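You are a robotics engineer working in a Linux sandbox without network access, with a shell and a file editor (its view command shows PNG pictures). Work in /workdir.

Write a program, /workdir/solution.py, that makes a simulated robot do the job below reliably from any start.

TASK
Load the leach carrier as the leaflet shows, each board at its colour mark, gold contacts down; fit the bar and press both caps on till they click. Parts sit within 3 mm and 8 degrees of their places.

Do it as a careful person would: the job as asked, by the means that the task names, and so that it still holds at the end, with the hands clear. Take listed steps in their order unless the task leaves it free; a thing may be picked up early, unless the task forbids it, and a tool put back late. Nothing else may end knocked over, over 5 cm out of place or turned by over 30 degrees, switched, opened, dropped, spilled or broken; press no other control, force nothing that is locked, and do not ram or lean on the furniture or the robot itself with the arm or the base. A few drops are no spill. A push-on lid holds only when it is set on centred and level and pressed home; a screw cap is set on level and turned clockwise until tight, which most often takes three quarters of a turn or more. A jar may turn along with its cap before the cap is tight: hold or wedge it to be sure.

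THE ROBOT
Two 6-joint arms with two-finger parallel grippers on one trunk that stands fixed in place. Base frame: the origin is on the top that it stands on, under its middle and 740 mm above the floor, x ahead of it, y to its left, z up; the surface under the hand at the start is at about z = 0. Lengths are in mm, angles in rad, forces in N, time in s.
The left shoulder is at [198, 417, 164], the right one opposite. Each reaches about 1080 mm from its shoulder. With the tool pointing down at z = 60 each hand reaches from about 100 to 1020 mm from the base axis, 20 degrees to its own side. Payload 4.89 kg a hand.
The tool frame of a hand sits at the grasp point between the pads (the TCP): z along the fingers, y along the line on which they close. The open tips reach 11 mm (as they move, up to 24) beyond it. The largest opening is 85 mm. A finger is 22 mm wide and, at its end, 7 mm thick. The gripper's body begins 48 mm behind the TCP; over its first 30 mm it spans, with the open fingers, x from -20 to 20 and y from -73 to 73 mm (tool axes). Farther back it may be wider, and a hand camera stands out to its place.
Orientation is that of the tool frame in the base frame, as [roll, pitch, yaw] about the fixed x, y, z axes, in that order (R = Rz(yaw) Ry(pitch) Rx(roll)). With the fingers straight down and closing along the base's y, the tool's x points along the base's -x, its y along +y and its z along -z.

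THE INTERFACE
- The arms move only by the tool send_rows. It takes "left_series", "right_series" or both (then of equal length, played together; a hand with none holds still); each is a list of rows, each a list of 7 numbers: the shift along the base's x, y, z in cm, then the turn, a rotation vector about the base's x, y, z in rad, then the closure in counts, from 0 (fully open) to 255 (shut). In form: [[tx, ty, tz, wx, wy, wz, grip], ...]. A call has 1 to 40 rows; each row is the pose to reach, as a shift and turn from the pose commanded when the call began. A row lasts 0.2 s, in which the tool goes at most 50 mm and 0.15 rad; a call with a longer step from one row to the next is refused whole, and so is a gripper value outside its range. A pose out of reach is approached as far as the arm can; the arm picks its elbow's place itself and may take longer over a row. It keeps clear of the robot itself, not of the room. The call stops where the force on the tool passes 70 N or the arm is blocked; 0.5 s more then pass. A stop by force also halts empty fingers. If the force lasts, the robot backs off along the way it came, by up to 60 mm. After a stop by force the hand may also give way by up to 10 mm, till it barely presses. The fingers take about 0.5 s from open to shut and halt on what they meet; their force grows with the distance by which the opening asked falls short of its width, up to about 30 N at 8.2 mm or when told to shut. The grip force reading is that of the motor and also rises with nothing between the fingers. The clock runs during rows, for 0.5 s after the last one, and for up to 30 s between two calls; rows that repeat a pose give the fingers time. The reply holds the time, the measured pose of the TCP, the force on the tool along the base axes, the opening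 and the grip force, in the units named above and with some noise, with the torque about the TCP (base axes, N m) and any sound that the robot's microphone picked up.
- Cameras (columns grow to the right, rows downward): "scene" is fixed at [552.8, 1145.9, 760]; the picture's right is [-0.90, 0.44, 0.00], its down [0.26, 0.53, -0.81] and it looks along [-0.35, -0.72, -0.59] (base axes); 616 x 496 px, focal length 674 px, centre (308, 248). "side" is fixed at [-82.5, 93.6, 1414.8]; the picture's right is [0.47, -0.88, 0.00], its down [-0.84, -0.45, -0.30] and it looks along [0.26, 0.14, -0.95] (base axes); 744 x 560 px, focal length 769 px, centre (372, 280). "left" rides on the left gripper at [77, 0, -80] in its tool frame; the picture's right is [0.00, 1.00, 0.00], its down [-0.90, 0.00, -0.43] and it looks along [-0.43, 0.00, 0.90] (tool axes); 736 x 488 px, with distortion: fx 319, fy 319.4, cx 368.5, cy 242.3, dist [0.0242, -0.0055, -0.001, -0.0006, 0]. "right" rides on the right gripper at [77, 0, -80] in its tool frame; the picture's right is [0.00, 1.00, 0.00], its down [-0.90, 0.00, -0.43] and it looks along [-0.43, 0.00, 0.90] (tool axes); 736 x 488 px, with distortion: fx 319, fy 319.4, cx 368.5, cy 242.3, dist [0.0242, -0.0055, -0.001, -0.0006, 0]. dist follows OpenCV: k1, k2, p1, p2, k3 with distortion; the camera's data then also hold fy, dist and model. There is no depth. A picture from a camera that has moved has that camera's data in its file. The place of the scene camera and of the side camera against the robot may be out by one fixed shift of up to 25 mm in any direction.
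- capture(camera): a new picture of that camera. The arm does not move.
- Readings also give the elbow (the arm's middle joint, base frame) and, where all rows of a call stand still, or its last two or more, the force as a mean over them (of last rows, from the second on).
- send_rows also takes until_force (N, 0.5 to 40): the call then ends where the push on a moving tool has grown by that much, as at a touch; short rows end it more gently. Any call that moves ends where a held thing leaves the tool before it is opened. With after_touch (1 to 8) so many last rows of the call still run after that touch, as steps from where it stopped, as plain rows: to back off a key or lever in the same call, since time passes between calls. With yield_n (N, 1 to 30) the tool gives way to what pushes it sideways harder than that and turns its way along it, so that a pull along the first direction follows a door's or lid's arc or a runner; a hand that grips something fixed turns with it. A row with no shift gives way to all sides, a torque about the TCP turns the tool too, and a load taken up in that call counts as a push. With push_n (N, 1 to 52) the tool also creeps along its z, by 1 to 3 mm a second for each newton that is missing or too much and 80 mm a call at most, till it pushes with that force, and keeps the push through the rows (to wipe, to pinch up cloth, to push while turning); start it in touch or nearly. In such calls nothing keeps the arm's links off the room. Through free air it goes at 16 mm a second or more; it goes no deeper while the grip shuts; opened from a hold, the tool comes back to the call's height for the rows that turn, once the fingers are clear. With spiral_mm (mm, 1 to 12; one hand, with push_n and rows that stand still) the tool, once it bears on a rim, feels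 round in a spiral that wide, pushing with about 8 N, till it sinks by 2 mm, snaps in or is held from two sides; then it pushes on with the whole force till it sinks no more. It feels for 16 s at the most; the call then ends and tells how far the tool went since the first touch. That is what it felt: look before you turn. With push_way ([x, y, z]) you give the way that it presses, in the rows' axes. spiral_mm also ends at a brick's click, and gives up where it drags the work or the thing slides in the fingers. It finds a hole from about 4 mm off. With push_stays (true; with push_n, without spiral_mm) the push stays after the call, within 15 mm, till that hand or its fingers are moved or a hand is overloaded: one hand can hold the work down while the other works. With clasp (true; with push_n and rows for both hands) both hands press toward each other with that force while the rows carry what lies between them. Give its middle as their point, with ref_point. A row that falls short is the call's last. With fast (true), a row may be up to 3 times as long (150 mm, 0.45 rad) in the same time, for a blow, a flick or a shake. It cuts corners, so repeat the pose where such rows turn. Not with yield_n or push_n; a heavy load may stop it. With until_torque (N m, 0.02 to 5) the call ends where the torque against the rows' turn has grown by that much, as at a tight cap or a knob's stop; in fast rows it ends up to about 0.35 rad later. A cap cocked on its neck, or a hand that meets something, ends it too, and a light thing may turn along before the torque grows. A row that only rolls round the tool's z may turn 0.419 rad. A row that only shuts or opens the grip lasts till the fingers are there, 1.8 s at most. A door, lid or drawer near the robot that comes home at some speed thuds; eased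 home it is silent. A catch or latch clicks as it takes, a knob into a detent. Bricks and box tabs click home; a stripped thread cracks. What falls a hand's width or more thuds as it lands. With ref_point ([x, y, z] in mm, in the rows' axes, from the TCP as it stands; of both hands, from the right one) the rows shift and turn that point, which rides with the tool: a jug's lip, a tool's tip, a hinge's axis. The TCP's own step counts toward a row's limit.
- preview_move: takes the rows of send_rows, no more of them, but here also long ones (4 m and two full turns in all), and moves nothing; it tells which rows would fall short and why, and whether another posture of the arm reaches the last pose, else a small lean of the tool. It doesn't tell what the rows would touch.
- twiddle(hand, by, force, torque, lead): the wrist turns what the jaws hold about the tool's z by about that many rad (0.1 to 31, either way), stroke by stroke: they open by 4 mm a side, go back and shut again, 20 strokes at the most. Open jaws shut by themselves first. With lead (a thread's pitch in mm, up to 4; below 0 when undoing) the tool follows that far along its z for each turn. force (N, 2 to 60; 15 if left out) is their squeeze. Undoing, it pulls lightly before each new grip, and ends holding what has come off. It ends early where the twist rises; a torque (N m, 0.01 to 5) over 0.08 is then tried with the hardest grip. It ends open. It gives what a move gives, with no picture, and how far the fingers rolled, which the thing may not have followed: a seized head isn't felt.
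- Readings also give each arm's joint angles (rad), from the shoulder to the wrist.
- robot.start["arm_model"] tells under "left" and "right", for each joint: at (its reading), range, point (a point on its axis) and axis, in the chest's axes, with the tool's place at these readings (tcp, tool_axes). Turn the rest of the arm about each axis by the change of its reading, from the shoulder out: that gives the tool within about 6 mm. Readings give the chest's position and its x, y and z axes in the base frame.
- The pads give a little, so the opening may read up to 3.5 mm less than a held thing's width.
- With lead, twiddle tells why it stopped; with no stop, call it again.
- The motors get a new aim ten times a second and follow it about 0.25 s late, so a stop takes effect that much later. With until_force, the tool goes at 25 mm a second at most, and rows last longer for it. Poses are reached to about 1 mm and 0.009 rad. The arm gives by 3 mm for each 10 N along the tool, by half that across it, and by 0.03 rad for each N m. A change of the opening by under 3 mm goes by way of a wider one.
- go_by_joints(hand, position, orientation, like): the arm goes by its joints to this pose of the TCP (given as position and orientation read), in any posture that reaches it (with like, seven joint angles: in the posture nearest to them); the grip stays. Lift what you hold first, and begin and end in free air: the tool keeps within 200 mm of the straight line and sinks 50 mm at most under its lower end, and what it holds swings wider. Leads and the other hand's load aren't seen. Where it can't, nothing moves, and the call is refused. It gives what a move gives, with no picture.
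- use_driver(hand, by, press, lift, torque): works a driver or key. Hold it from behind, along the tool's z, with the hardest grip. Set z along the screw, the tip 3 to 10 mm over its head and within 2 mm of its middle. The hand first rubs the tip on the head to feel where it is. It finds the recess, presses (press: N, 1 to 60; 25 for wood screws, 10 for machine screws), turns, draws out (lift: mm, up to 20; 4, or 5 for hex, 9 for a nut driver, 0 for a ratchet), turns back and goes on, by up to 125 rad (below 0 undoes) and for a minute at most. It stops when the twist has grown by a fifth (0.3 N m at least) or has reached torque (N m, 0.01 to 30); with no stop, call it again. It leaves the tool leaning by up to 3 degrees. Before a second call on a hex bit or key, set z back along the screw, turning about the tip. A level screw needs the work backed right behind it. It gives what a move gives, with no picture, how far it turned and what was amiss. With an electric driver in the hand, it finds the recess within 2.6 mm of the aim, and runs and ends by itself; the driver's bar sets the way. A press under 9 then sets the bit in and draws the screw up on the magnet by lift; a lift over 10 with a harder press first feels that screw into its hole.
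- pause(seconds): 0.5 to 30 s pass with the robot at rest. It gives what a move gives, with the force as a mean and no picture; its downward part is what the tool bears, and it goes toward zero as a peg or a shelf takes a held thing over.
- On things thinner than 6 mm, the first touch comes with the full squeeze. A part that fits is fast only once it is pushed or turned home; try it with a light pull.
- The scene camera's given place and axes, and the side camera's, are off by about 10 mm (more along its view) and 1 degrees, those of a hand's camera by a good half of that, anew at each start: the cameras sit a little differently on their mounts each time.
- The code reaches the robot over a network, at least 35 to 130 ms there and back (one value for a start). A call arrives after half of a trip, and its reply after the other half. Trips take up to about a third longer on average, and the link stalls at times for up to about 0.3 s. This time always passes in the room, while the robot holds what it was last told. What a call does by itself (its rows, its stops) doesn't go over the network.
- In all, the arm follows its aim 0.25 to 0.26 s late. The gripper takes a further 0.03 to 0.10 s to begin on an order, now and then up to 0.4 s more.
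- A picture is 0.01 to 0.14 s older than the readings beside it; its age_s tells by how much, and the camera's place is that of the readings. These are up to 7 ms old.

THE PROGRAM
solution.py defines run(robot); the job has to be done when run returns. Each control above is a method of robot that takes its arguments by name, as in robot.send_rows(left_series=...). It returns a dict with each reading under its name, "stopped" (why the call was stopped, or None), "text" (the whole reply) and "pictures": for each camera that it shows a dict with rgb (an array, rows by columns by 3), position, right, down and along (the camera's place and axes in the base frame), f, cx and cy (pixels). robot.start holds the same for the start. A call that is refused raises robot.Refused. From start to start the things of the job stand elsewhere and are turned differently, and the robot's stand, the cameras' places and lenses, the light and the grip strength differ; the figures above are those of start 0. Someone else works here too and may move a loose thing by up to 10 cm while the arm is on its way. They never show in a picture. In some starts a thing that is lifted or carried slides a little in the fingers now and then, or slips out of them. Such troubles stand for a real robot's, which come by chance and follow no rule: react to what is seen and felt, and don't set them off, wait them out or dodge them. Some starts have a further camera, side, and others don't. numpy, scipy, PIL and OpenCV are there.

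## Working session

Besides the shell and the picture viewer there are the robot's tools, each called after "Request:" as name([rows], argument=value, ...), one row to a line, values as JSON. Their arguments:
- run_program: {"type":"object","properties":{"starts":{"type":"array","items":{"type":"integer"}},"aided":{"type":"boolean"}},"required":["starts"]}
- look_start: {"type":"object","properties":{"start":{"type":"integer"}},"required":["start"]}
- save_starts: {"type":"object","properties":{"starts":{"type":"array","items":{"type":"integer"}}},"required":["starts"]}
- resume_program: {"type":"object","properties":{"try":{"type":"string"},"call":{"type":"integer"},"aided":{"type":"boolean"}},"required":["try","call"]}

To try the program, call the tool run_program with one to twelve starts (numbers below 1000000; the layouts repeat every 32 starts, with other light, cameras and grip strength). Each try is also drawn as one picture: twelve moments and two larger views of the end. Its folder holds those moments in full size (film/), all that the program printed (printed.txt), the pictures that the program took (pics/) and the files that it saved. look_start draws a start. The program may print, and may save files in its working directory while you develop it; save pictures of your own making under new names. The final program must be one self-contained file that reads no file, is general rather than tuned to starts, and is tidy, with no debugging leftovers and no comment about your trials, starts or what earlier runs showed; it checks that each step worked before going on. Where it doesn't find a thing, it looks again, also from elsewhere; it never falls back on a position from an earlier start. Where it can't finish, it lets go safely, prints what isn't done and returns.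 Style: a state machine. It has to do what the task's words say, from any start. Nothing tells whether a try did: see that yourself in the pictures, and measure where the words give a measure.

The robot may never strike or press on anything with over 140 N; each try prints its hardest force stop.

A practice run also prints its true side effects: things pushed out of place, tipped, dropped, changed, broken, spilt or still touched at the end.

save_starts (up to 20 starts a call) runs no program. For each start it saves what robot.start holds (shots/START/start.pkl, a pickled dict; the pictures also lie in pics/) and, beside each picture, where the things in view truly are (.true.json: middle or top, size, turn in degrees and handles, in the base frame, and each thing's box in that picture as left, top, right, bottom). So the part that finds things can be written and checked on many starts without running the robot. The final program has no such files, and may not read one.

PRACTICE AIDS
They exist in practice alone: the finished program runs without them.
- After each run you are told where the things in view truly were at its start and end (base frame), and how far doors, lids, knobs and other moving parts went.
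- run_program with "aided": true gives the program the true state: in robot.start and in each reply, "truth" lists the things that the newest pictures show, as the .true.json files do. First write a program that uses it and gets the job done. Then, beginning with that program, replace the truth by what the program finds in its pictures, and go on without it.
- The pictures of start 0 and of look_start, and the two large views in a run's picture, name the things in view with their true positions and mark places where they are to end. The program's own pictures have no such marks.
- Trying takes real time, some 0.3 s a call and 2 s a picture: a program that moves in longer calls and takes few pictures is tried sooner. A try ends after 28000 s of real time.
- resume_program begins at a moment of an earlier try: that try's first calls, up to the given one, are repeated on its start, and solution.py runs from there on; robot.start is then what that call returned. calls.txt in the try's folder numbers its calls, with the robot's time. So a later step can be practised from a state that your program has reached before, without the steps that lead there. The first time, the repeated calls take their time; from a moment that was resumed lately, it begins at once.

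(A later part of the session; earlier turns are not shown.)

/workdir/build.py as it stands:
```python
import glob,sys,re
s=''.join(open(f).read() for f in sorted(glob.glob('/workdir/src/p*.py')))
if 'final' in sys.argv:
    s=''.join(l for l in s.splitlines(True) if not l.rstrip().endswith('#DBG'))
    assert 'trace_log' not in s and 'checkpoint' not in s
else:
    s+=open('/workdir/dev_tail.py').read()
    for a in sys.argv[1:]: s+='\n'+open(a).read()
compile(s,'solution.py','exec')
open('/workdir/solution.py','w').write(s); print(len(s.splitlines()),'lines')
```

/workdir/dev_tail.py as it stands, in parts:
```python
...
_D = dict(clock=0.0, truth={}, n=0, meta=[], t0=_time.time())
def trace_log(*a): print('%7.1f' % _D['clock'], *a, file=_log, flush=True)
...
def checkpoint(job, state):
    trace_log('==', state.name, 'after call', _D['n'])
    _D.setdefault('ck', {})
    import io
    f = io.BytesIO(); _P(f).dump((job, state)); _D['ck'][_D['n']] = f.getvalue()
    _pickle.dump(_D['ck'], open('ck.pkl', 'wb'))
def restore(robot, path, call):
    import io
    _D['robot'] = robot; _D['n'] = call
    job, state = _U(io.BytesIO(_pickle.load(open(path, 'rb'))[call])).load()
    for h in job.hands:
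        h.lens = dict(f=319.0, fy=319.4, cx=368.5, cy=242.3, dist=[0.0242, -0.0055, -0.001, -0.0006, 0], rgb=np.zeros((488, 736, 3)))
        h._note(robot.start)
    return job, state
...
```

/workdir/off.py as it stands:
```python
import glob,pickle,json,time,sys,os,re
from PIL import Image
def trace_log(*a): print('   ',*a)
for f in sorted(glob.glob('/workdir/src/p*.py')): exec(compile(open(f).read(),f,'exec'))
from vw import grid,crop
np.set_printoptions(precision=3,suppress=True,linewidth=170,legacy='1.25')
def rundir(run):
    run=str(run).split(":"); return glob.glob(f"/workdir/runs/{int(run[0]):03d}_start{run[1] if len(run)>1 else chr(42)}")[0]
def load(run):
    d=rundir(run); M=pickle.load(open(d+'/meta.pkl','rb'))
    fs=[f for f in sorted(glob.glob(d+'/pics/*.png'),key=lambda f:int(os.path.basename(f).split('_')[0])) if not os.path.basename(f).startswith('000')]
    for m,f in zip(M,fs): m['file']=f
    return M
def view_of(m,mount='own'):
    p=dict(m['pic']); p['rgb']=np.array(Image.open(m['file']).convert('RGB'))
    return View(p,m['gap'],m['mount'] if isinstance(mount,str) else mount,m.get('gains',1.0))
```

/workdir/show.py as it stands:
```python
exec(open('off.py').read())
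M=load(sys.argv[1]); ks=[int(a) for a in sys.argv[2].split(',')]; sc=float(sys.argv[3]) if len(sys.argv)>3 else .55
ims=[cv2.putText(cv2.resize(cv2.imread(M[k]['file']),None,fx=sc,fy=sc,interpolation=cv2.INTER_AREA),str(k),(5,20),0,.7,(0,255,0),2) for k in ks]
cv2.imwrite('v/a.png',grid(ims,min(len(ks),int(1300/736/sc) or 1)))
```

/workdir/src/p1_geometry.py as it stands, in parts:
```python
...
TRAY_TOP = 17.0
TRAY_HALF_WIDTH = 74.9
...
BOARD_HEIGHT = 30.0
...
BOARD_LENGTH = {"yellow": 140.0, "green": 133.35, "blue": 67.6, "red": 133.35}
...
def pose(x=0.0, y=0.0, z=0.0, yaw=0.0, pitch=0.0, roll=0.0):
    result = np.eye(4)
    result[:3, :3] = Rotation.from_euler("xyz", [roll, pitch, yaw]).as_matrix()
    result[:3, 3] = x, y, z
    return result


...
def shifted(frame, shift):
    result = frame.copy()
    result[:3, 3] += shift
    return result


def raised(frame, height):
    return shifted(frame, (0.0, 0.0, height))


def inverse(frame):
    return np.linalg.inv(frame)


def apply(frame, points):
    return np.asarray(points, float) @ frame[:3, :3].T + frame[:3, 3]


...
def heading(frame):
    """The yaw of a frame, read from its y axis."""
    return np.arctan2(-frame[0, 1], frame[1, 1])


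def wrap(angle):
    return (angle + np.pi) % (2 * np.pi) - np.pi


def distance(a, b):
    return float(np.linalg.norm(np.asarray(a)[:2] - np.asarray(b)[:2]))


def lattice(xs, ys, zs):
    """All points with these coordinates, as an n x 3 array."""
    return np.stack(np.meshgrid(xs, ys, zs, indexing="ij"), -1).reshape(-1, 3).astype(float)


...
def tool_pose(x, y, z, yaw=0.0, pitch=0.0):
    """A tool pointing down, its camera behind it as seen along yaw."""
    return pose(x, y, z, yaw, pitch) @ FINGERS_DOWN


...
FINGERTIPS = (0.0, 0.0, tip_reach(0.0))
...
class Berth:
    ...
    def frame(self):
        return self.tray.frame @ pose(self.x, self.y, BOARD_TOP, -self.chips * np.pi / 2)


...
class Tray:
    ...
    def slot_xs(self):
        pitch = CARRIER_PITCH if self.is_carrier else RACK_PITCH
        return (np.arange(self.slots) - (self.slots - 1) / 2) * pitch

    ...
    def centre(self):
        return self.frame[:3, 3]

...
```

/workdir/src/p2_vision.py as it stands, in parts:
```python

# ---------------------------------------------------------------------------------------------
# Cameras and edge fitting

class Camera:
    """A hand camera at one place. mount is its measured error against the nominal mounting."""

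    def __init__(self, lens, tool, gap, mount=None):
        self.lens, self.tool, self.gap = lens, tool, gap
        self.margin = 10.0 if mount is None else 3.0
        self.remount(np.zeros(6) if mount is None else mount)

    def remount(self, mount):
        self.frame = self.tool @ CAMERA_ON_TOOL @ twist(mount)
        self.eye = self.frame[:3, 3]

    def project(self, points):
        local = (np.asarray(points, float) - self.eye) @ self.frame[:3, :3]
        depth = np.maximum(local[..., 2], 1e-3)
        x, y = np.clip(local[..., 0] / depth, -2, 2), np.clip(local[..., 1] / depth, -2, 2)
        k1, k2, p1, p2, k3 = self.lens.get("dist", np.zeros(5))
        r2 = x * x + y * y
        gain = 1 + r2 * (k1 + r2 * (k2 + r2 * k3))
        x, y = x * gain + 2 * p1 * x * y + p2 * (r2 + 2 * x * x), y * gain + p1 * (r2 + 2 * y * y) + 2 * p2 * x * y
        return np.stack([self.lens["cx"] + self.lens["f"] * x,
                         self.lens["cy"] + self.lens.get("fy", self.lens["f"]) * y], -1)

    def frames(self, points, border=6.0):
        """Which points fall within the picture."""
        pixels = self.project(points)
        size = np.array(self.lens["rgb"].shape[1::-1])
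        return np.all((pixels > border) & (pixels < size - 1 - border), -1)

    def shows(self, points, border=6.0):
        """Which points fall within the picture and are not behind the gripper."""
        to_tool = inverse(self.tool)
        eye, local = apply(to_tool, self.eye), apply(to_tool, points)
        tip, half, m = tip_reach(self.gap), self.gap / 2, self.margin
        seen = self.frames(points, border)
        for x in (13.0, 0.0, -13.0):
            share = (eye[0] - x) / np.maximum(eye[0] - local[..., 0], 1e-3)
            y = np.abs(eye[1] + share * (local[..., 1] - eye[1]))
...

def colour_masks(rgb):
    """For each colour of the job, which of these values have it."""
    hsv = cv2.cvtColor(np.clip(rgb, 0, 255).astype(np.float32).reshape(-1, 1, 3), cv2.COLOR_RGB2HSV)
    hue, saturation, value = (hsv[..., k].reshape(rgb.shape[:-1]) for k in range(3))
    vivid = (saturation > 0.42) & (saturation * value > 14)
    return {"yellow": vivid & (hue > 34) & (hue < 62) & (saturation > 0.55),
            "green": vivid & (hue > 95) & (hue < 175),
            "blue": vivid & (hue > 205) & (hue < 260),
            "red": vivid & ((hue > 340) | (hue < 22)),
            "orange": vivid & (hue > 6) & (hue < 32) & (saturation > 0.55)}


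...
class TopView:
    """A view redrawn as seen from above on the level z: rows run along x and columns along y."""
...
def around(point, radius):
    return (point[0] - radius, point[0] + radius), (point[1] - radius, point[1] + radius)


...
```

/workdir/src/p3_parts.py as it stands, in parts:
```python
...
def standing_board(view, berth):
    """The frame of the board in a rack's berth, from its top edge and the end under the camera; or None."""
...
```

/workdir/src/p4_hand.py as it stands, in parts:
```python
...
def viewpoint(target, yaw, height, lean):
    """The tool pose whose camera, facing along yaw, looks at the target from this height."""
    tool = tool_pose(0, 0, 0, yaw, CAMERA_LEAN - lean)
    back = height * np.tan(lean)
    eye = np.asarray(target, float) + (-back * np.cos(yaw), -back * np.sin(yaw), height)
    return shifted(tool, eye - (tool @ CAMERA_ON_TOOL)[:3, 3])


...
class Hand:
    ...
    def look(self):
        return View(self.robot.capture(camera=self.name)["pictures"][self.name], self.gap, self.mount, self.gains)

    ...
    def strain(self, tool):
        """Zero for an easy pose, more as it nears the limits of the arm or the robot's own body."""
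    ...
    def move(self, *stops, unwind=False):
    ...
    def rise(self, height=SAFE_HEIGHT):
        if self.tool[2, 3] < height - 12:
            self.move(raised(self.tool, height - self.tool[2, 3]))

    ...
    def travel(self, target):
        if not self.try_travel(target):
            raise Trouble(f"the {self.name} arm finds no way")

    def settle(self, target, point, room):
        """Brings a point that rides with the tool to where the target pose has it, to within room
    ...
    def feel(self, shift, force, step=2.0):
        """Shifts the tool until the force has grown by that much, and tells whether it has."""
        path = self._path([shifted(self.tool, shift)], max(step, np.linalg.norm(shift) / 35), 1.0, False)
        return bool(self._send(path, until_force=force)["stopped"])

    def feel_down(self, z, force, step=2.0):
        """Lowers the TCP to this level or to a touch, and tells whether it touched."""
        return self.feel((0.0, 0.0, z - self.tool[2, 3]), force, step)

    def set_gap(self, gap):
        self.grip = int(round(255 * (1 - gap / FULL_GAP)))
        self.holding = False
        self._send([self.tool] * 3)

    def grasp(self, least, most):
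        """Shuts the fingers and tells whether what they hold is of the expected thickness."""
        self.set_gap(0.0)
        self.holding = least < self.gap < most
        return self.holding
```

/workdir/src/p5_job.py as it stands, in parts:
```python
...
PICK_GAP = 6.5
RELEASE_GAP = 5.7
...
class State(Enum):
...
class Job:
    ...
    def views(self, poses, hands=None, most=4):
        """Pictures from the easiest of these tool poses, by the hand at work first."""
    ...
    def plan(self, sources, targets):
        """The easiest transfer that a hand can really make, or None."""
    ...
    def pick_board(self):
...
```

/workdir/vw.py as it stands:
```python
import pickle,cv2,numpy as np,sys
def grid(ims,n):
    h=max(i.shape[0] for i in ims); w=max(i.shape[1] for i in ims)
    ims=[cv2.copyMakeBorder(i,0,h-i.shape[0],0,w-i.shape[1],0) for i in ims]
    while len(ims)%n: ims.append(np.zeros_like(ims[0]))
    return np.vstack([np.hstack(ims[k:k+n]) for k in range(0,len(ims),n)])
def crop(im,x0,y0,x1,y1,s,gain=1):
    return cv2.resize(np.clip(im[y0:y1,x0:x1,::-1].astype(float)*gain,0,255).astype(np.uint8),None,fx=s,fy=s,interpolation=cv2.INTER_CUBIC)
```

```bash
cd /workdir && cat > e4.py <<'E'
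def tr(name=None):
    for q in _D['truth'] or []:
        if (q['tilt']>7 or q['centre'][2] not in (23,24,29) or name==q['name'][:len(name or '')]): trace_log('   T',q['name'][:6],q['centre'],q['yaw'],q['tilt'],q['foot_top_z'])
def _run(robot):
    job,state=restore(robot,'/workdir/runs/019_start5/ck.pkl',105)
    h=job.hand; h.look(); tr('green')
    rack=max(job.racks,key=lambda r:r.centre[1])
    trace_log([(b.x,b.y,b.colour,b.filled,b.frame[:2,3].round()) for b in rack.berths])
    slot=min(rack.berths,key=lambda b:distance(b.frame[:3,3],(388,361)))
    nb=min((b for b in rack.berths if b.colour=='blue'),key=lambda b:b.frame[0,3])
    toward=np.sign(slot.x-nb.x)*rack.frame[:3,0]
    g=min((pose(yaw=y)@tool_pose(0,0,-3.5+24) for y in (0,np.pi)),key=lambda g:h.strain(nb.frame@g))
    h.travel(raised(nb.frame@g,50)); h.set_gap(PICK_GAP)
    board=standing_board(h.look(),nb); trace_log('nb',apply(inverse(nb.frame),board[:3,3]))
    h.settle(raised(board@g,8),FINGERTIPS,(1.5,0.7,2.0))
    h.feel_down((board@g)[2,3],3.0,1.0)
    h.grasp(0.8,4.5)
    top=h.tool.copy(); home=nb.frame@g
    h.move(raised(top,11)); h.look(); tr()
    end=shifted(raised(home,24),toward*(abs(slot.x-nb.x)-2.5))
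    h.feel(end[:3,3]-h.tool[:3,3],8.0); h.look(); tr('green')
    h.move(raised(home,20)); h.look(); tr('green')
    h.settle(raised(shifted(home,(top[:3,3]-home[:3,3])@rack.frame[:3,1]*rack.frame[:3,1]),8),(0,0,50),(0.5,0.9,0.9))
    h.set_gap(RELEASE_GAP); h.rise(160); h.set_gap(85); h.look(); tr('green'); tr('blue')
E
python3 build.py e4.py
```

```text
1589 lines
```

Request:
resume_program(try="019_start5", call=105, aided=true)

```text
start 5: the program ran to its end; ended at 190 s after 12 calls; force stops 0; side effects: none; picture: runs/020_start5/film.png
truly, at the start (base frame, mm): leach carrier middle [193.0, 133.0, 29.0], turned -176.0 degrees; green desktop board middle [389.0, 363.0, 23.0], turned -25.0 degrees; green desktop board middle [352.0, 284.0, 23.0], turned -25.0 degrees; green desktop board middle [355.0, -33.0, 23.0], turned -5.0 degrees; yellow divider middle [361.0, 304.0, 23.0], turned -25.0 degrees; blue laptop board middle [347.0, 359.0, 23.0], turned -25.0 degrees; blue laptop board middle [412.0, 328.0, 23.0], turned -25.0 degrees; blue laptop board middle [321.0, -8.0, 23.0], turned -5.0 degrees; blue laptop board middle [393.0, -14.0, 23.0], turned -5.0 degrees; blue laptop board middle [314.0, -96.0, 23.0], turned -5.0 degrees; blue laptop board middle [386.0, -102.0, 23.0], turned -5.0 degrees; yellow divider middle [353.0, -55.0, 23.0], turned -5.0 degrees; red desktop board middle [398.0, 383.0, 23.0], turned -25.0 degrees; red desktop board middle [370.0, 323.0, 23.0], turned -25.0 degrees; red desktop board middle [352.0, -77.0, 23.0], turned -5.0 degrees; grey clamp bar middle [492.0, 59.0, 24.0], turned 82.0 degrees
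truly, at the end (base frame, mm): leach carrier middle [193.0, 133.0, 29.0], turned -176.0 degrees; green desktop board middle [389.0, 362.0, 23.0], turned -25.0 degrees; green desktop board middle [352.0, 284.0, 23.0], turned -25.0 degrees; green desktop board middle [355.0, -33.0, 23.0], turned -5.0 degrees; yellow divider middle [233.0, 135.0, 23.0], turned 94.0 degrees; blue laptop board middle [350.0, 368.0, 32.0], turned -25.0 degrees; blue laptop board middle [412.0, 328.0, 23.0], turned -25.0 degrees; blue laptop board middle [321.0, -8.0, 23.0], turned -5.0 degrees; blue laptop board middle [393.0, -14.0, 23.0], turned -5.0 degrees; blue laptop board middle [314.0, -96.0, 23.0], turned -5.0 degrees; blue laptop board middle [386.0, -102.0, 23.0], turned -5.0 degrees; yellow divider middle [353.0, -55.0, 23.0], turned -5.0 degrees; red desktop board middle [398.0, 383.0, 23.0], turned -25.0 degrees; red desktop board middle [370.0, 323.0, 23.0], turned -25.0 degrees; red desktop board middle [352.0, -77.0, 23.0], turned -5.0 degrees; grey clamp bar middle [492.0, 59.0, 24.0], turned 82.0 degrees
Traceback (most recent call last):
  File "solution.py", line 1561, in run
    try: _run(_Proxy(robot))
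         ~~~~^^^^^^^^^^^^^^^
  File "solution.py", line 1586, in _run
    h.feel(end[:3,3]-h.tool[:3,3],8.0); h.look(); tr('green')
    ~~~~~~^^^^^^^^^^^^^^^^^^^^^^^^^^^^
  File "solution.py", line 1037, in feel
    return bool(self._send(path, until_force=force)["stopped"])
                ~~~~~~~~~~^^^^^^^^^^^^^^^^^^^^^^^^^
  File "solution.py", line 993, in _send
    raise Dropped("a part slipped out of the fingers")
<run_path>.Dropped: a part slipped out of the fingers

calls 117 pics 3 real 105
```

```bash
cd /workdir && cut -c1-230 runs/020_start5/log.txt | head -50
```

```text
    0.0 #106 PIC 0 left ['_run', 'run']
    0.0    T green  [389.0, 362.0, 23.0] -25.0 5 [8.0, 38.0]
    0.0    T green  [352.0, 284.0, 23.0] -25.0 0 [8.0, 38.0]
    0.0    T green  [355.0, -33.0, 23.0] -5.0 0 [8.0, 38.0]
    0.0 [(-55.0, 0.0, 'green', True, array([348., 285.])), (-33.0, 0.0, 'yellow', False, array([357., 305.])), (-11.0, 0.0, 'red', True, array([366., 325.])), (11.0, -35.9, 'blue', True, array([408., 330.])), (11.0, 35.9, 'blue', 
  177.2 #108  mv l 6 [341.7, 358.6, 109.7] F [-0.3, -0.5, 0.0] [0.03, -0.02, 0.0] gap 85.0   
  178.8 #109  mv l 3 [341.8, 358.6, 109.6] F [0.4, 0.9, -0.3] [-0.04, -0.01, -0.02] gap 6.0   
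  178.8 #110 PIC 1 left ['_run', 'run']
  178.8 top edge 1.0 [-0.4 -0.4]
  178.8 top end -3.0 True
  178.8 nb [-3.  -0.4  0. ]
  180.4 #111  mv l 5 [346.2, 360.1, 67.6] F [0.4, 0.9, 0.3] [0.02, -0.02, -0.02] gap 6.0   
  181.8 #112  mv l 4 [345.9, 360.1, 66.6] F [-0.2, -0.5, 0.8] [0.03, -0.01, -0.01] gap 6.0   
  181.8 settled 2 [-0.1   0.66  0.1 ] [-0.6  2.   3.3]
  184.2 #113  mv l 9 [347.3, 360.8, 57.4] F [-0.2, -1.3, -0.9] [0.0, 0.02, -0.04] gap 6.0 {'until_force': 3.0}  
  185.5 #114  mv l 3 [347.2, 360.7, 57.3] F [0.7, -0.9, 0.3] [-0.04, 0.01, 0.03] gap 2.3   
  186.9 #115  mv l 4 [346.0, 360.8, 68.6] F [-0.5, -0.6, -0.4] [-0.02, -0.01, -0.02] gap 2.3   
  186.9 INHAND blue  [ 0 -1 35] 4 z 19.0
  186.9 #116 PIC 2 left ['_run', 'run']
  186.9    T blue l [346.0, 360.0, 34.0] -25.0 4 [19.0, 49.0]
  190.1 #117  mv l 12 [350.6, 375.2, 79.8] F [0.3, 0.2, -0.5] [-0.01, -0.03, 0.0] gap 0.0 {'until_force': 8.0} stopped in row 12 (left hand): the held thing left the tool; the commanded pose is now the measured one 
  190.1 INHAND blue  [-3 -7 48] 0 z 17.0
  190.1 Traceback (most recent call last):
  File "solution.py", line 1561, in run
    try: _run(_Proxy(robot))
         ~~~~^^^^^^^^^^^^^^^
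  File "solution.py", line 1586, in _run
    h.feel(end[:3,3]-h.tool[:3,3],8.0); h.look(); tr('green')
    ~~~~~~^^^^^^^^^^^^^^^^^^^^^^^^^^^^
  File "solution.py", line 1037, in feel
    return bool(self._send(path, until_force=force)["stopped"])
                ~~~~~~~~~~^^^^^^^^^^^^^^^^^^^^^^^^^
  File "solution.py", line 993, in _send
    raise Dropped("a part slipped out of the fingers")
<run_path>.Dropped: a part slipped out of the fingers
```

```bash
cd /workdir && cat > e5.py <<'E'
def tr(name=None):
    for q in _D['truth'] or []:
        if (q['tilt']>7 or q['centre'][2] not in (23,24,29) or name==q['name'][:len(name or '')]): trace_log('   T',q['name'][:6],q['centre'],q['yaw'],q['tilt'],q['foot_top_z'])
def _run(robot):
    job, state = Job(robot), State.SURVEY
    while state is not State.CHOOSE_BOARD:
        checkpoint(job, state); state = getattr(job, state.name.lower())()
    checkpoint(job, state)
    rng=np.random.default_rng(int(abs(job.carrier.centre[0])*100))
    jobs=[]
    for rack in job.racks:
        k=rng.integers(2)
        for x in (rack.slot_xs[k],rack.slot_xs[k+3]):
            jobs.append((rng.choice([b for b in rack.berths if b.x==x]),None))
    rest=[b for r in job.racks for b in r.berths if b not in [j[0] for j in jobs]]
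    rng.shuffle(rest)
    jobs+= [(rest[0],'bench'),(rest[1],'carrier')]
    globals()['rack_matches']=lambda v,r:True
    for b,where in jobs:
        try:
            job.transfer=job.plan([b],[t for t in job.carrier.berths if t.colour==b.colour])
            if job.pick_board() is not State.INSERT_BOARD: continue
            h=job.hand
            T=h.tool@pose(0,rng.uniform(-4,4),0,0,0,rng.uniform(-.1,.1))
            if where=='bench': T=tool_pose(*(job.carrier.centre[:2]+(130,0)),115,rng.uniform(-1,1))
            if where=='carrier': T=tool_pose(*(job.carrier.centre[:2]),115,rng.uniform(-1,1))
            h.move(T); h.set_gap(12)
        except Trouble as e: trace_log('TROUBLE',e); h=job.hand; h.rise(150); continue
        p=h.tool[:3,3]*(1,1,0); y=heading(h.tool)
        for lean,turn in ((0.05,0),(0.45,0.9),(0.45,-0.9)):
            next(job.views([viewpoint(p,y+turn+d,215,lean) for d in (0,np.pi,.3,-.3)]),None)
        trace_log('DROPPED',b.colour,where,b.frame[:2,3].round()); tr()
E
python3 build.py e5.py
```

```text
1597 lines
```

Request:
run_program(starts=[2,8,9], aided=true)

```text
start 2: the program ran to its end; ended at 258 s after 175 calls; force stops 0; side effects: none; picture: runs/021_start2/film.png
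truly, at the start (base frame, mm): leach carrier middle [317.0, 129.0, 29.0], turned -90.0 degrees; green desktop board middle [314.0, 415.0, 23.0], turned 3.0 degrees; green desktop board middle [319.0, 327.0, 23.0], turned 3.0 degrees; green desktop board middle [421.0, -94.0, 23.0], turned 14.0 degrees; yellow divider middle [318.0, 349.0, 23.0], turned 3.0 degrees; blue laptop board middle [280.0, 391.0, 23.0], turned 3.0 degrees; blue laptop board middle [352.0, 395.0, 23.0], turned 3.0 degrees; blue laptop board middle [380.0, -81.0, 23.0], turned 14.0 degrees; blue laptop board middle [450.0, -64.0, 23.0], turned 14.0 degrees; blue laptop board middle [401.0, -166.0, 23.0], turned 14.0 degrees; blue laptop board middle [471.0, -149.0, 23.0], turned 14.0 degrees; yellow divider middle [426.0, -115.0, 23.0], turned 14.0 degrees; red desktop board middle [313.0, 437.0, 23.0], turned 3.0 degrees; red desktop board middle [317.0, 371.0, 23.0], turned 3.0 degrees; red desktop board middle [431.0, -136.0, 23.0], turned 14.0 degrees; grey clamp bar middle [469.0, 143.0, 24.0], turned -77.0 degrees
truly, at the end (base frame, mm): leach carrier middle [317.0, 129.0, 29.0], turned -90.0 degrees; green desktop board middle [314.0, 415.0, 23.0], turned 3.0 degrees; green desktop board middle [319.0, 327.0, 23.0], turned 3.0 degrees; green desktop board middle [422.0, -96.0, 18.0], turned 14.0 degrees; yellow divider middle [318.0, 349.0, 23.0], turned 3.0 degrees; blue laptop board middle [279.0, 393.0, 23.0], turned 3.0 degrees; blue laptop board middle [351.0, 396.0, 23.0], turned 3.0 degrees; blue laptop board middle [380.0, -80.0, 23.0], turned 14.0 degrees; blue laptop board middle [450.0, -63.0, 23.0], turned 14.0 degrees; blue laptop board middle [407.0, -190.0,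 1.0], turned 14.0 degrees; blue laptop board middle [471.0, -148.0, 23.0], turned 14.0 degrees; yellow divider middle [425.0, -113.0, 23.0], turned 14.0 degrees; red desktop board middle [317.0, 432.0, 32.0], turned 4.0 degrees; red desktop board middle [316.0, 389.0, 31.0], turned 3.0 degrees; red desktop board middle [441.0, 120.0, 1.0], turned -74.0 degrees; grey clamp bar middle [469.0, 143.0, 24.0], turned -77.0 degrees
calls 175 pics 36 real 191

start 8: the program ran to its end; ended at 264 s after 169 calls; force stops 0; side effects: none; picture: runs/021_start8/film.png
truly, at the start (base frame, mm): leach carrier middle [251.0, 147.0, 29.0], turned 153.0 degrees; green desktop board middle [250.0, 423.0, 23.0], turned -11.0 degrees; green desktop board middle [233.0, 337.0, 23.0], turned -11.0 degrees; green desktop board middle [235.0, -87.0, 23.0], turned -22.0 degrees; yellow divider middle [237.0, 359.0, 23.0], turned -11.0 degrees; blue laptop board middle [210.0, 409.0, 23.0], turned -11.0 degrees; blue laptop board middle [281.0, 395.0, 23.0], turned -11.0 degrees; blue laptop board middle [209.0, -53.0, 23.0], turned -22.0 degrees; blue laptop board middle [276.0, -80.0, 23.0], turned -22.0 degrees; blue laptop board middle [176.0, -134.0, 23.0], turned -22.0 degrees; blue laptop board middle [243.0, -162.0, 23.0], turned -22.0 degrees; yellow divider middle [226.0, -107.0, 23.0], turned -22.0 degrees; red desktop board middle [254.0, 445.0, 23.0], turned -11.0 degrees; red desktop board middle [241.0, 380.0, 23.0], turned -11.0 degrees; red desktop board middle [218.0, -128.0, 23.0], turned -22.0 degrees; grey clamp bar middle [483.0, 68.0, 24.0], turned -87.0 degrees
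truly, at the end (base frame, mm): leach carrier middle [251.0, 147.0, 29.0], turned 153.0 degrees; green desktop board middle [250.0, 423.0, 23.0], turned -12.0 degrees; green desktop board middle [224.0, 311.0, 1.0], turned -12.0 degrees; green desktop board middle [234.0, -86.0, 23.0], turned -22.0 degrees; yellow divider middle [237.0, 358.0, 23.0], turned -12.0 degrees; blue laptop board middle [397.0, 151.0, 32.0], turned -170.0 degrees; blue laptop board middle [279.0, 384.0, 24.0], turned -12.0 degrees; blue laptop board middle [210.0, -53.0, 23.0], turned -22.0 degrees; blue laptop board middle [276.0, -80.0, 23.0], turned -22.0 degrees; blue laptop board middle [176.0, -134.0, 23.0], turned -22.0 degrees; blue laptop board middle [243.0, -161.0, 23.0], turned -22.0 degrees; yellow divider middle [226.0, -107.0, 23.0], turned -22.0 degrees; red desktop board middle [254.0, 445.0, 23.0], turned -12.0 degrees; red desktop board middle [241.0, 379.0, 23.0], turned -12.0 degrees; red desktop board middle [218.0, -127.0, 23.0], turned -22.0 degrees; grey clamp bar middle [483.0, 68.0, 24.0], turned -87.0 degrees
calls 169 pics 32 real 188

start 9: the program ran to its end; ended at 284 s after 182 calls; force stops 0; side effects: none; picture: runs/021_start9/film.png
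truly, at the start (base frame, mm): leach carrier middle [276.0, 138.0, 29.0], turned 22.0 degrees; green desktop board middle [305.0, 445.0, 23.0], turned -2.0 degrees; green desktop board middle [302.0, 357.0, 23.0], turned -2.0 degrees; green desktop board middle [267.0, -45.0, 23.0], turned 1.0 degrees; yellow divider middle [303.0, 379.0, 23.0], turned -2.0 degrees; blue laptop board middle [268.0, 424.0, 23.0], turned -2.0 degrees; blue laptop board middle [340.0, 422.0, 23.0], turned -2.0 degrees; blue laptop board middle [230.0, -23.0, 23.0], turned 1.0 degrees; blue laptop board middle [302.0, -22.0, 23.0], turned 1.0 degrees; blue laptop board middle [232.0, -111.0, 23.0], turned 1.0 degrees; blue laptop board middle [304.0, -110.0, 23.0], turned 1.0 degrees; yellow divider middle [267.0, -67.0, 23.0], turned 1.0 degrees; red desktop board middle [306.0, 467.0, 23.0], turned -2.0 degrees; red desktop board middle [304.0, 401.0, 23.0], turned -2.0 degrees; red desktop board middle [267.0, -89.0, 23.0], turned 1.0 degrees; grey clamp bar middle [493.0, 100.0, 24.0], turned -95.0 degrees
truly, at the end (base frame, mm): leach carrier middle [276.0, 138.0, 29.0], turned 22.0 degrees; green desktop board middle [305.0, 448.0, 23.0], turned -2.0 degrees; green desktop board middle [302.0, 358.0, 23.0], turned -2.0 degrees; green desktop board middle [266.0, -42.0, 23.0], turned 1.0 degrees; yellow divider middle [303.0, 380.0, 23.0], turned -2.0 degrees; blue laptop board middle [273.0, 429.0, 18.0], turned -3.0 degrees; blue laptop board middle [340.0, 423.0, 23.0], turned -2.0 degrees; blue laptop board middle [230.0, -21.0, 23.0], turned 1.0 degrees; blue laptop board middle [302.0, -20.0, 23.0], turned 1.0 degrees; blue laptop board middle [420.0, 146.0, 18.0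], turned -46.0 degrees; blue laptop board middle [303.0, -108.0, 23.0], turned 1.0 degrees; yellow divider middle [267.0, -63.0, 23.0], turned 1.0 degrees; red desktop board middle [268.0, 145.0, 32.0], turned -49.0 degrees; red desktop board middle [304.0, 402.0, 23.0], turned -2.0 degrees; red desktop board middle [266.0, -81.0, 18.0], turned 1.0 degrees; grey clamp bar middle [493.0, 100.0, 24.0], turned -95.0 degrees
calls 182 pics 36 real 202
```

```bash
cd /workdir && for s in 2 8 9; do echo == $s; grep -E "DROPPED|   T |TROUBLE" runs/021_start$s/log.txt | cut -c9-120 | awk '/DROPPED|TROUBLE/{print;next} !seen[$0]++'; done; grep -n "PIC" runs/021_start2/log.txt | tail -24 | awk '{print $5,$6,$7,$8}' | tr '\n' ';'
```

```text
== 2
DROPPED green None [420. -93.]
   T green  [423.0, -96.0, 18.0] 14.0 90 [17.0, 19.0]
DROPPED blue None [ 401. -166.]
   T green  [422.0, -96.0, 18.0] 14.0 90 [17.0, 19.0]
   T blue l [407.0, -190.0, 1.0] 14.0 90 [0.0, 2.0]
DROPPED red None [307. 437.]
   T red de [317.0, 432.0, 32.0] 4.0 0 [17.0, 47.0]
DROPPED red None [311. 371.]
   T red de [316.0, 389.0, 31.0] 3.0 30 [17.0, 44.0]
DROPPED red bench [ 430. -136.]
   T red de [441.0, 120.0, 1.0] -74.0 90 [0.0, 2.0]
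== 8
TROUBLE the fingers missed a board
DROPPED green None [233. -85.]
DROPPED green None [235. 337.]
   T green  [224.0, 312.0, 1.0] -11.0 90 [0.0, 2.0]
DROPPED blue None [283. 395.]
   T green  [224.0, 311.0, 1.0] -12.0 90 [0.0, 2.0]
   T blue l [279.0, 383.0, 24.0] -12.0 52 [14.0, 34.0]
DROPPED blue bench [212. 409.]
   T blue l [397.0, 151.0, 32.0] -170.0 0 [17.0, 47.0]
   T blue l [279.0, 384.0, 24.0] -12.0 52 [14.0, 34.0]
TROUBLE the fingers missed a board
== 9
DROPPED blue None [227. -23.]
DROPPED red None [264. -88.]
   T red de [267.0, -82.0, 18.0] 1.0 90 [17.0, 19.0]
DROPPED blue None [264. 425.]
   T blue l [272.0, 428.0, 18.0] -3.0 90 [17.0, 19.0]
DROPPED blue bench [ 228. -111.]
   T blue l [420.0, 146.0, 18.0] -46.0 90 [17.0, 19.0]
   T red de [266.0, -81.0, 18.0] 1.0 90 [17.0, 19.0]
DROPPED red carrier [301. 468.]
   T blue l [273.0, 429.0, 18.0] -3.0 90 [17.0, 19.0]
   T red de [268.0, 145.0, 32.0] -49.0 0 [17.0, 47.0]
12 left ['views', '<genexpr>'];13 left ['views', 'add_rack'];14 left ['pick_board', '_run'];15 left ['views', '_run'];16 left ['views', '_run'];17 left ['views', '_run'];18 left ['pick_board', '_run'];19 left ['views', '_run'];20 left ['views', '_run'];21 left ['views', '_run'];22 left ['pick_board', '_run'];23 left ['views', '_run'];24 left ['views', '_run'];25 left ['views', '_run'];26 left ['pick_board', '_run'];27 left ['views', '_run'];28 left ['views', '_run'];29 left ['views', '_run'];30 left ['pick_board', '_run'];31 left ['views', '_run'];32 left ['views', '_run'];33 left ['views', '_run'];34 right ['pick_board', '_run'];35 right ['views', 'relocate'];
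```

```bash
cd /workdir && python3 show.py 21:2 15,16,19,23,27,28 0.58; cp v/a.png v/b.png;  python3 show.py 21:9 19,23,24,27,31,33 0.58
```

```text
(no output)
```

View /workdir/v/b.png

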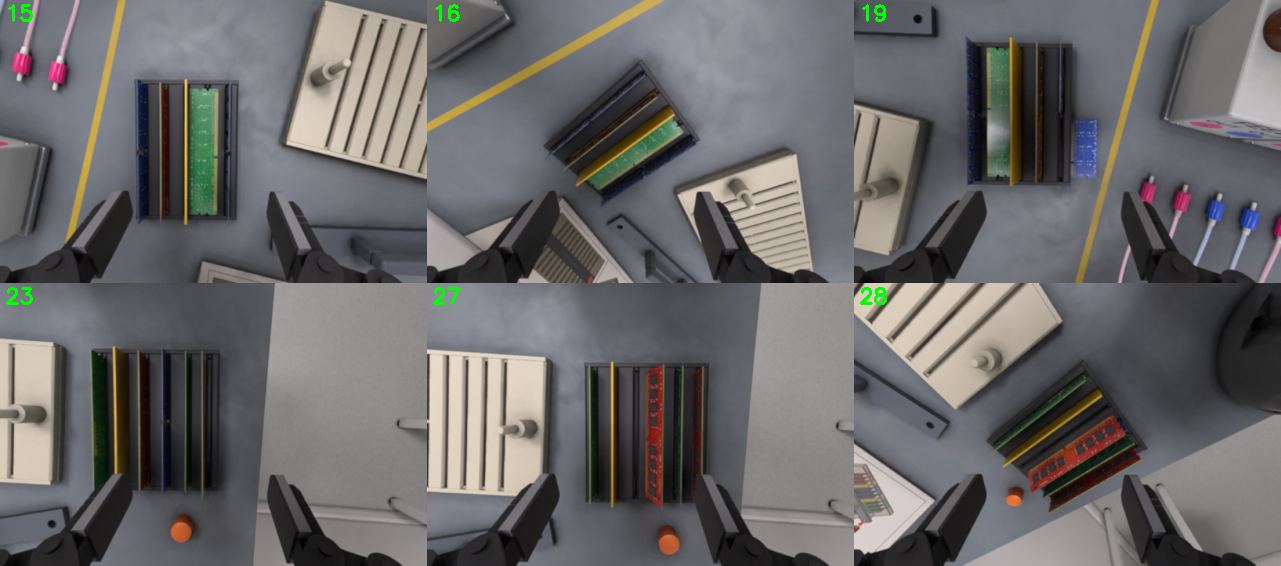

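View /workdir/v/a.png

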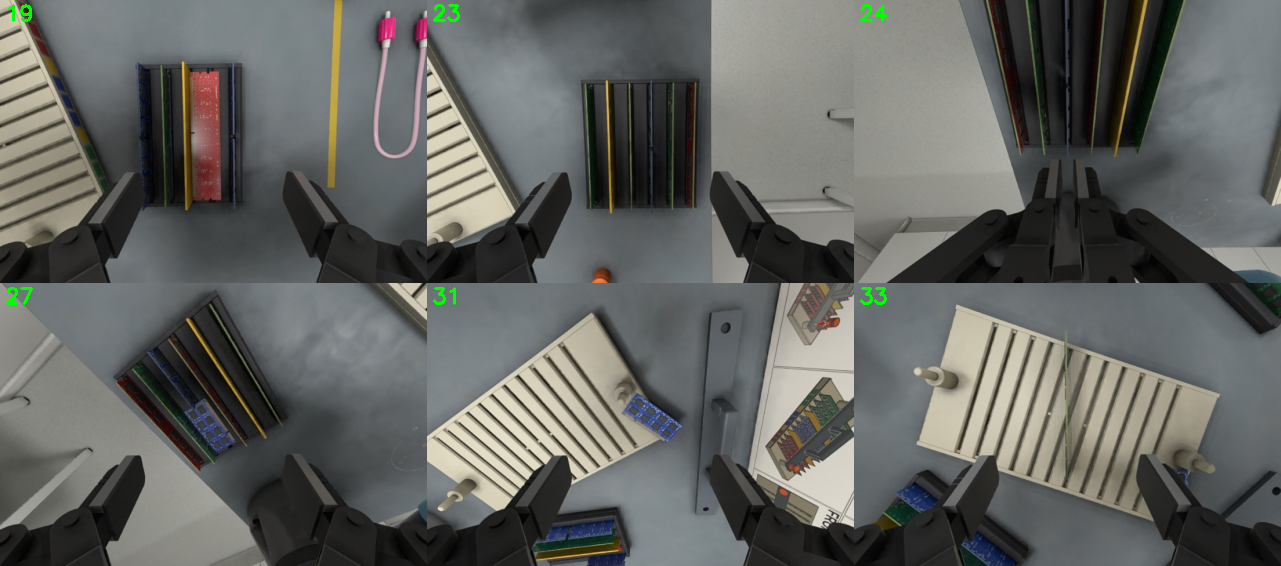

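```bash
cd /workdir && cat > t8.py <<'E'
exec(open('off.py').read())
ims=[]
for r,k,p in (('21:2',15,(423,-96,18)),('21:2',19,(407,-190,1)),('21:2',31,(441,120,1)),('21:9',19,(267,-82,18)),('21:9',26,(272,428,18)),('21:9',30,(420,146,18)),('21:8',20,(224,312,1)),('21:8',24,(279,383,24))):
    M=load(r); v=view_of(M[k]); t=TopView(v,p[2]+1,around(p,75),0.5)
    ims.append(t.rgb[...,::-1].astype(np.uint8).copy())
cv2.imwrite('v/a.png',grid(ims,4))
E
python3 t8.py; for s in 8 9; do grep -E "PIC|DROPPED" runs/021_start$s/log.txt | tail -n +15| awk '/PIC/{printf "%s%s ",$4,substr($6,3,1)} /DROPPED/{print $0}'; done
```

```text
14p 15p 16v 17v 18v   141.9 DROPPED green None [233. -85.]
19p 20v 21v 22v   185.3 DROPPED green None [235. 337.]
23p 24v 25v 26v   215.8 DROPPED blue None [283. 395.]
27p 28v 29v 30v   247.9 DROPPED blue bench [212. 409.]
31p 14p 15v 16v 17v   137.0 DROPPED blue None [227. -23.]
18p 19v 20v 21v   165.5 DROPPED red None [264. -88.]
22p 23v 24p 25v 26v 27v   219.2 DROPPED blue None [264. 425.]
28p 29v 30v 31v   253.8 DROPPED blue bench [ 228. -111.]
32p 33v 34v 35v   284.1 DROPPED red carrier [301. 468.]
```

View /workdir/v/a.png

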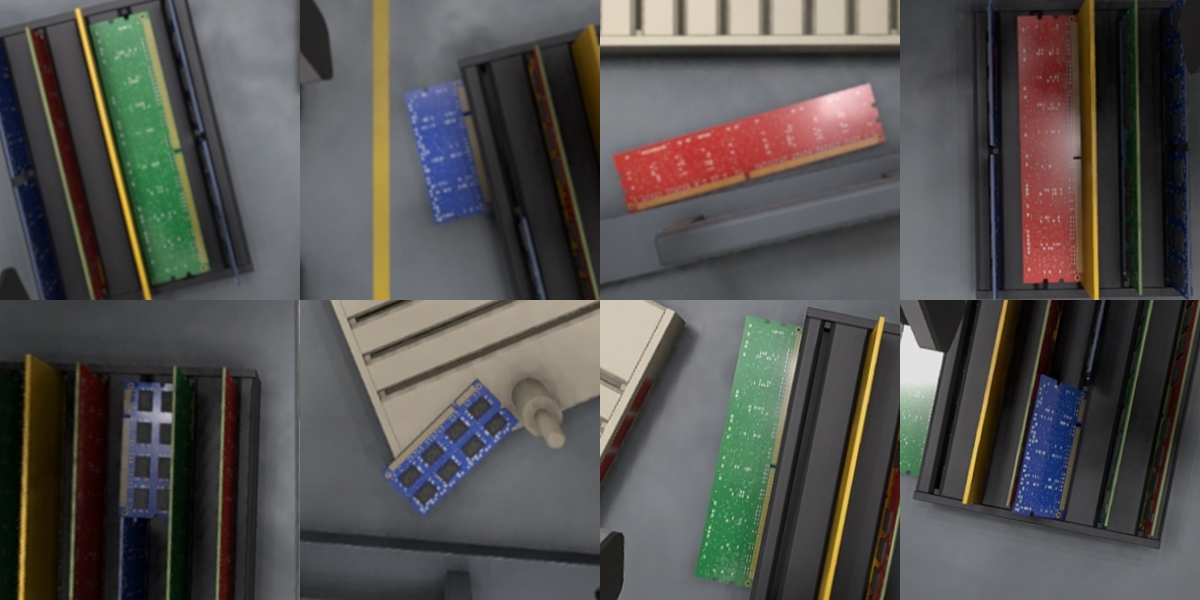

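```bash
cd /workdir && python3 - <<'E'
import re
s=open('src/p3_parts.py').read()
new='''

# ---------------------------------------------------------------------------------------------
# A board that has fallen

class Silhouette:
    """How much each place of a view looks like a stray board, redrawn on one level: 1 for its colours,
    below 0 for others and 0 where something known stands in the way."""
    LEVEL = 20.0

    def __init__(self, view, colour, trays, area):
        top = TopView(view, self.LEVEL, area, 1.0)
        self.eye, self.origin = view.eye, top.points[0, 0, :2]
        masks = colour_masks(top.rgb, 0.27)
        own = (masks[colour] & top.valid).astype(np.uint8)
        hidden = (~top.valid).astype(np.uint8)
        for tray in trays:
            faces = [(b.colour, b.frame, (b.length / 2 + 1, 4.0, 0.0), -21.0) for b in tray.berths if b.filled]
            if tray.is_carrier:
                side = np.sign(apply(inverse(tray.frame), view.eye)[1])
                faces.append((colour, tray.frame @ pose(y=side * TRAY_HALF_WIDTH), (112.0, 1.0, TRAY_TOP - 1), 0.0))
            for other, frame, (x, y, high), low in faces:
                outline = cv2.convexHull(self.cells(apply(frame, lattice([-x, x], [-y, y], [low, high]))))
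                cv2.fillConvexPoly(hidden, outline, 1)
                if other == colour:
                    cv2.fillConvexPoly(own, outline, 0)
        self.own = cv2.morphologyEx(own, cv2.MORPH_OPEN, np.ones((2, 2)))
        filled = cv2.morphologyEx(self.own, cv2.MORPH_CLOSE, cv2.getStructuringElement(cv2.MORPH_ELLIPSE, (15, 15)))
        self.weights = cv2.GaussianBlur(np.where(filled, 1.0, np.where(hidden, 0.0, -0.5)), (0, 0), 1.0)

    def cells(self, points):
        """The columns and rows in which these points appear."""
        spread = (self.eye[2] - self.LEVEL) / (self.eye[2] - points[..., 2:])
        places = self.eye[:2] + (points[..., :2] - self.eye[:2]) * spread - self.origin
        return np.clip(np.round(places), 0, np.array(self.own.shape) - 1).astype(np.int32)[..., ::-1]

    def match(self, points, normals):
        """For each set of points that covers a board: its weight in the view, and the size it appears in."""
        cells, rays = self.cells(points), self.eye - points.mean(1)
        sizes = np.abs(np.sum(normals * rays, 1)) * (self.eye[2] - self.LEVEL) ** 2 / rays[:, 2] ** 3
        return sizes * self.weights[cells[..., 1], cells[..., 0]].mean(1), sizes


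def find_stray(views, colour, trays, point, radius):
    """The frame of a board that stands, leans or lies within radius of the point, taking its higher
    long edge for its top; or None. Random poses are weeded out and varied until one fits all views."""
    length, random = BOARD_LENGTH[colour], np.random.default_rng(0)
    silhouettes = [Silhouette(view, colour, trays, around(point, radius + 90)) for view in views]

    def judge(poses, density):
        axes = Rotation.from_euler("xyz", poses[:, 3:]).as_matrix()
        xs, zs = ((np.arange(n) + 0.5) / n - 0.5 for n in (round(density * length / BOARD_HEIGHT), density))
        points = poses[:, None, :3] + lattice(length * xs, [0.0], BOARD_HEIGHT * zs) @ axes.transpose(0, 2, 1)
        weight, size = np.sum([s.match(points, axes[:, :, 1]) for s in silhouettes], 0)
        return weight - 0.05 * np.maximum(-points[..., 2].min(1), 0), size

    seeds = []
    for silhouette in silhouettes:
        places = np.argwhere(silhouette.own) + silhouette.origin
        places = places[np.linalg.norm(places - point[:2], axis=1) < radius]
        if len(places) > 100:
            places, zs = random.choice(places, 8000), random.uniform(1.0, 40.0, (8000, 1))
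            eye = silhouette.eye
            places = eye[:2] + (places - eye[:2]) * (eye[2] - zs) / (eye[2] - Silhouette.LEVEL)
            seeds.append(np.c_[places, zs, random.uniform(-1, 1, (8000, 3)) * (np.pi / 2, 0.0, np.pi / 2)])
    if not seeds:
        return None
    poses = np.concatenate(seeds)
    for spread, density, kept in zip(np.geomspace(1.0, 0.04, 24), [3] * 8 + [6] * 10 + [12] * 6, np.geomspace(200, 20, 24)):
        poses = poses[np.argsort(-judge(poses, density)[0])[:int(kept)]]
        poses = np.r_[poses, np.repeat(poses, 8, 0) + spread * random.normal(size=(8 * len(poses), 6)) * (4, 4, 4, 0.25, 0.04, 0.07)]
    weight, size = judge(poses, 12)
    best = np.argmax(weight)
    x, y, z, roll, pitch, yaw = poses[best]
    trace_log("stray", np.round(poses[best, :3], 1), np.round(np.degrees(poses[best, 3:]), 1), round(weight[best], 2), round(size[best], 2))  #DBG
    if weight[best] < max(0.25 * size[best], 0.25):
        return None
    return pose(x, y, z, yaw, pitch, wrap(2 * roll) / 2) @ pose(z=BOARD_HEIGHT / 2)


# ---------------------------------------------------------------------------------------------
# The bar and the caps
'''
s=s.replace('''

# ---------------------------------------------------------------------------------------------
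# The bar and the caps
''',new)
open('src/p3_parts.py','w').write(s)
s=open('src/p2_vision.py').read()
s=s.replace('def colour_masks(rgb):','def colour_masks(rgb, least_saturation=0.42):').replace('vivid = (saturation > 0.42)','vivid = (saturation > least_saturation)')
open('src/p2_vision.py','w').write(s)
E
cat >> off.py <<'E'
import io
class _U(pickle.Unpickler):
    def persistent_load(s,k): return {'robot':lambda:None,'cls':lambda:globals()[k[1]],'state':lambda:State[k[1]] if k[1] in State.__members__ else None,'pic':lambda:None}[k[0]]()
def job_at(run,call=None):
    ck=pickle.load(open(rundir(run)+'/ck.pkl','rb')); k=max(c for c in ck if call is None or c<=call)
    return _U(io.BytesIO(ck[k])).load()[0]
E
cat > t9.py <<'E'
exec(open('off.py').read())
ims=[]
for r in ('21:2','21:8','21:9'):
    M=load(r); job=job_at(r); ks=[]
    for l in open(rundir(r)+'/log.txt'):
        w=l.split()
        if len(w)>3 and w[2]=='PIC': ks.append(int(w[3]))
        if 'DROPPED' in l:
            c=w[2]; p=np.array(re.search(r'\[(.*)\]',l).group(1).split(),float)
            b=min((b for k in job.racks for b in k.berths),key=lambda b:distance(b.frame[:3,3],p)); b.filled=False
            vs=[view_of(M[k]) for k in ks[-3:]]; pt=vs[0].eye*(1,1,0)
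            t0=time.time(); f=find_stray(vs,c,[job.carrier,*job.racks],pt,110)
            if f is None: print('NONE',r,ks[-3:],c); continue
            m=apply(f,(0,0,-15)); q=min((q for k in ks[-3:] for q in M[k]['truth']),key=lambda q:np.linalg.norm(m-q['centre']))
            print(r,ks[-3:],c,'truth',q['centre'],q['yaw'],q['tilt'],'err',apply(inverse(f),q['centre'])+(0,0,15),'%.1fs'%(time.time()-t0))
E
python3 t9.py
```

```text
Traceback (most recent call last):
  File "/workdir/t9.py", line 12, in <module>
    t0=time.time(); f=find_stray(vs,c,[job.carrier,*job.racks],pt,110)
                      ~~~~~~~~~~^^^^^^^^^^^^^^^^^^^^^^^^^^^^^^^^^^^^^^
  File "/workdir/src/p3_parts.py", line 243, in find_stray
    silhouettes = [Silhouette(view, colour, trays, around(point, radius + 90)) for view in views]
                   ~~~~~~~~~~^^^^^^^^^^^^^^^^^^^^^^^^^^^^^^^^^^^^^^^^^^^^^^^^^
  File "/workdir/src/p3_parts.py", line 218, in __init__
    outline = cv2.convexHull(self.cells(apply(frame, lattice([-x, x], [-y, y], [low, high]))))
                             ~~~~~~~~~~^^^^^^^^^^^^^^^^^^^^^^^^^^^^^^^^^^^^^^^^^^^^^^^^^^^^^^
  File "/workdir/src/p3_parts.py", line 230, in cells
    return np.clip(np.round(places), 0, np.array(self.own.shape) - 1).astype(np.int32)[..., ::-1]
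                                                 ^^^^^^^^
AttributeError: 'Silhouette' object has no attribute 'own'
```

```bash
cd /workdir && sed -i 's/self.eye, self.origin = view.eye, top.points\[0, 0, :2\]/self.eye, self.origin, self.size = view.eye, top.points[0, 0, :2], np.array(top.valid.shape)/; s/np.array(self.own.shape) - 1)/self.size - 1)/' src/p3_parts.py && sed -i 's/outline = cv2.convexHull(self.cells(apply(frame, lattice(\[-x, x\], \[-y, y\], \[low, high\]))))/outline = cv2.convexHull(self.cells(apply(frame, lattice([-x, x], [-y, y], [low, high]))).copy())/' src/p3_parts.py && python3 t9.py
```

```text
    stray [423.9 -98.9  21.3] [78.8  0.1 14.1] 2.19 3.02
21:2 [15, 16, 17] green truth [423.0, -96.0, 18.0] 14.0 90 err [-0.146 -2.631 -3.565] 7.8s
    stray [ 409.2 -191.7    3.9] [100.6   0.4  12.6] 2.03 2.33
21:2 [19, 20, 21] blue truth [407.0, -190.0, 1.0] 14.0 90 err [-1.73   3.234  1.576] 0.8s
    stray [317.7 433.   30.7] [-2.   0.2  4. ] 0.93 1.11
21:2 [23, 24, 25] red truth [317.0, 432.0, 32.0] 4.0 0 err [-0.818 -0.959  1.313] 1.6s
    stray [316.7 390.7  35. ] [-30.8   0.    3.3] 2.69 3.11
21:2 [27, 28, 29] red truth [316.0, 389.0, 31.0] 3.0 30 err [-0.782  0.658 -4.291] 3.9s
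    stray [439.8 120.2   2.1] [ 89.8  -1.2 -74.8] 2.14 2.52
21:2 [31, 32, 33] red truth [441.0, 120.0, 1.0] -74.0 90 err [ 0.522 -1.081 -1.14 ] 1.4s
    stray [235.  -84.8  28.9] [ -0.7   1.8 -21.2] 0.04 0.98
NONE 21:8 [16, 17, 18] green
    stray [225.7 311.1   3.4] [ 76.8   0.  -11.3] 1.8 2.41
21:8 [20, 21, 22] green truth [224.0, 312.0, 1.0] -11.0 90 err [-1.829 -2.178 -1.036] 4.3s
    stray [279.2 380.8  24.8] [ 66.    0.6 -11. ] 1.85 2.62
21:8 [24, 25, 26] blue truth [279.0, 383.0, 24.0] -12.0 52 err [-0.632  0.078 -2.263] 0.8s
    stray [400.4 151.4  35.8] [-0.2  3.   9.1] 0.53 1.1
21:8 [28, 29, 30] blue truth [397.0, 151.0, 32.0] -170.0 0 err [-3.226  0.204 -3.965] 0.8s
    stray [230.2 -21.4  24.5] [ 1.   1.8 -0.7] 0.63 0.87
21:9 [15, 16, 17] blue truth [230.0, -23.0, 23.0] 1.0 0 err [-0.097 -1.599 -1.458] 0.8s
    stray [267.2 -81.8  21.3] [95.   0.5 -0.1] 2.21 2.97
21:9 [19, 20, 21] red truth [267.0, -82.0, 18.0] 1.0 90 err [-0.165  3.223 -0.479] 6.3s
    stray [273.7 433.1  19.5] [-82.3   6.7  -3. ] 1.13 2.99
21:9 [25, 26, 27] blue truth [272.0, 428.0, 18.0] -3.0 90 err [-1.219  0.948 -5.319] 1.1s
    stray [422.4 148.2  17. ] [ 85.9  -2.6 -47.9] 2.42 2.91
21:9 [29, 30, 31] blue truth [420.0, 146.0, 18.0] -46.0 90 err [0.1   0.79  3.328] 3.7s
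    stray [269.3 145.8  31.7] [ -0.3  -0.5 -49. ] 0.74 0.96
21:9 [33, 34, 35] red truth [268.0, 145.0, 32.0] -49.0 0 err [-0.202 -1.481  0.265] 5.2s
```

```bash
cd /workdir && cat > t10.py <<'E'
exec(open('off.py').read())
ims=[]
for r,ks,c,p in (('21:8',(16,17,18),'green',(233,-85)),('21:9',(25,26,27),'blue',(264,425))):
    M=load(r); job=job_at(r)
    b=min((b for k in job.racks for b in k.berths),key=lambda b:distance(b.frame[:3,3],p)); b.filled=False
    for k in ks:
        v=view_of(M[k]); s=Silhouette(v,c,[job.carrier,*job.racks],around(p,100)); t=TopView(v,20,around(p,100),1.0)
        ims+=[np.clip(t.rgb[...,::-1]*1.6,0,255).astype(np.uint8),cv2.cvtColor(((s.weights+.5)*170).astype(np.uint8),cv2.COLOR_GRAY2BGR)]
cv2.imwrite('v/a.png',grid(ims,6))
E
python3 t10.py
```

```text
(no output)
```

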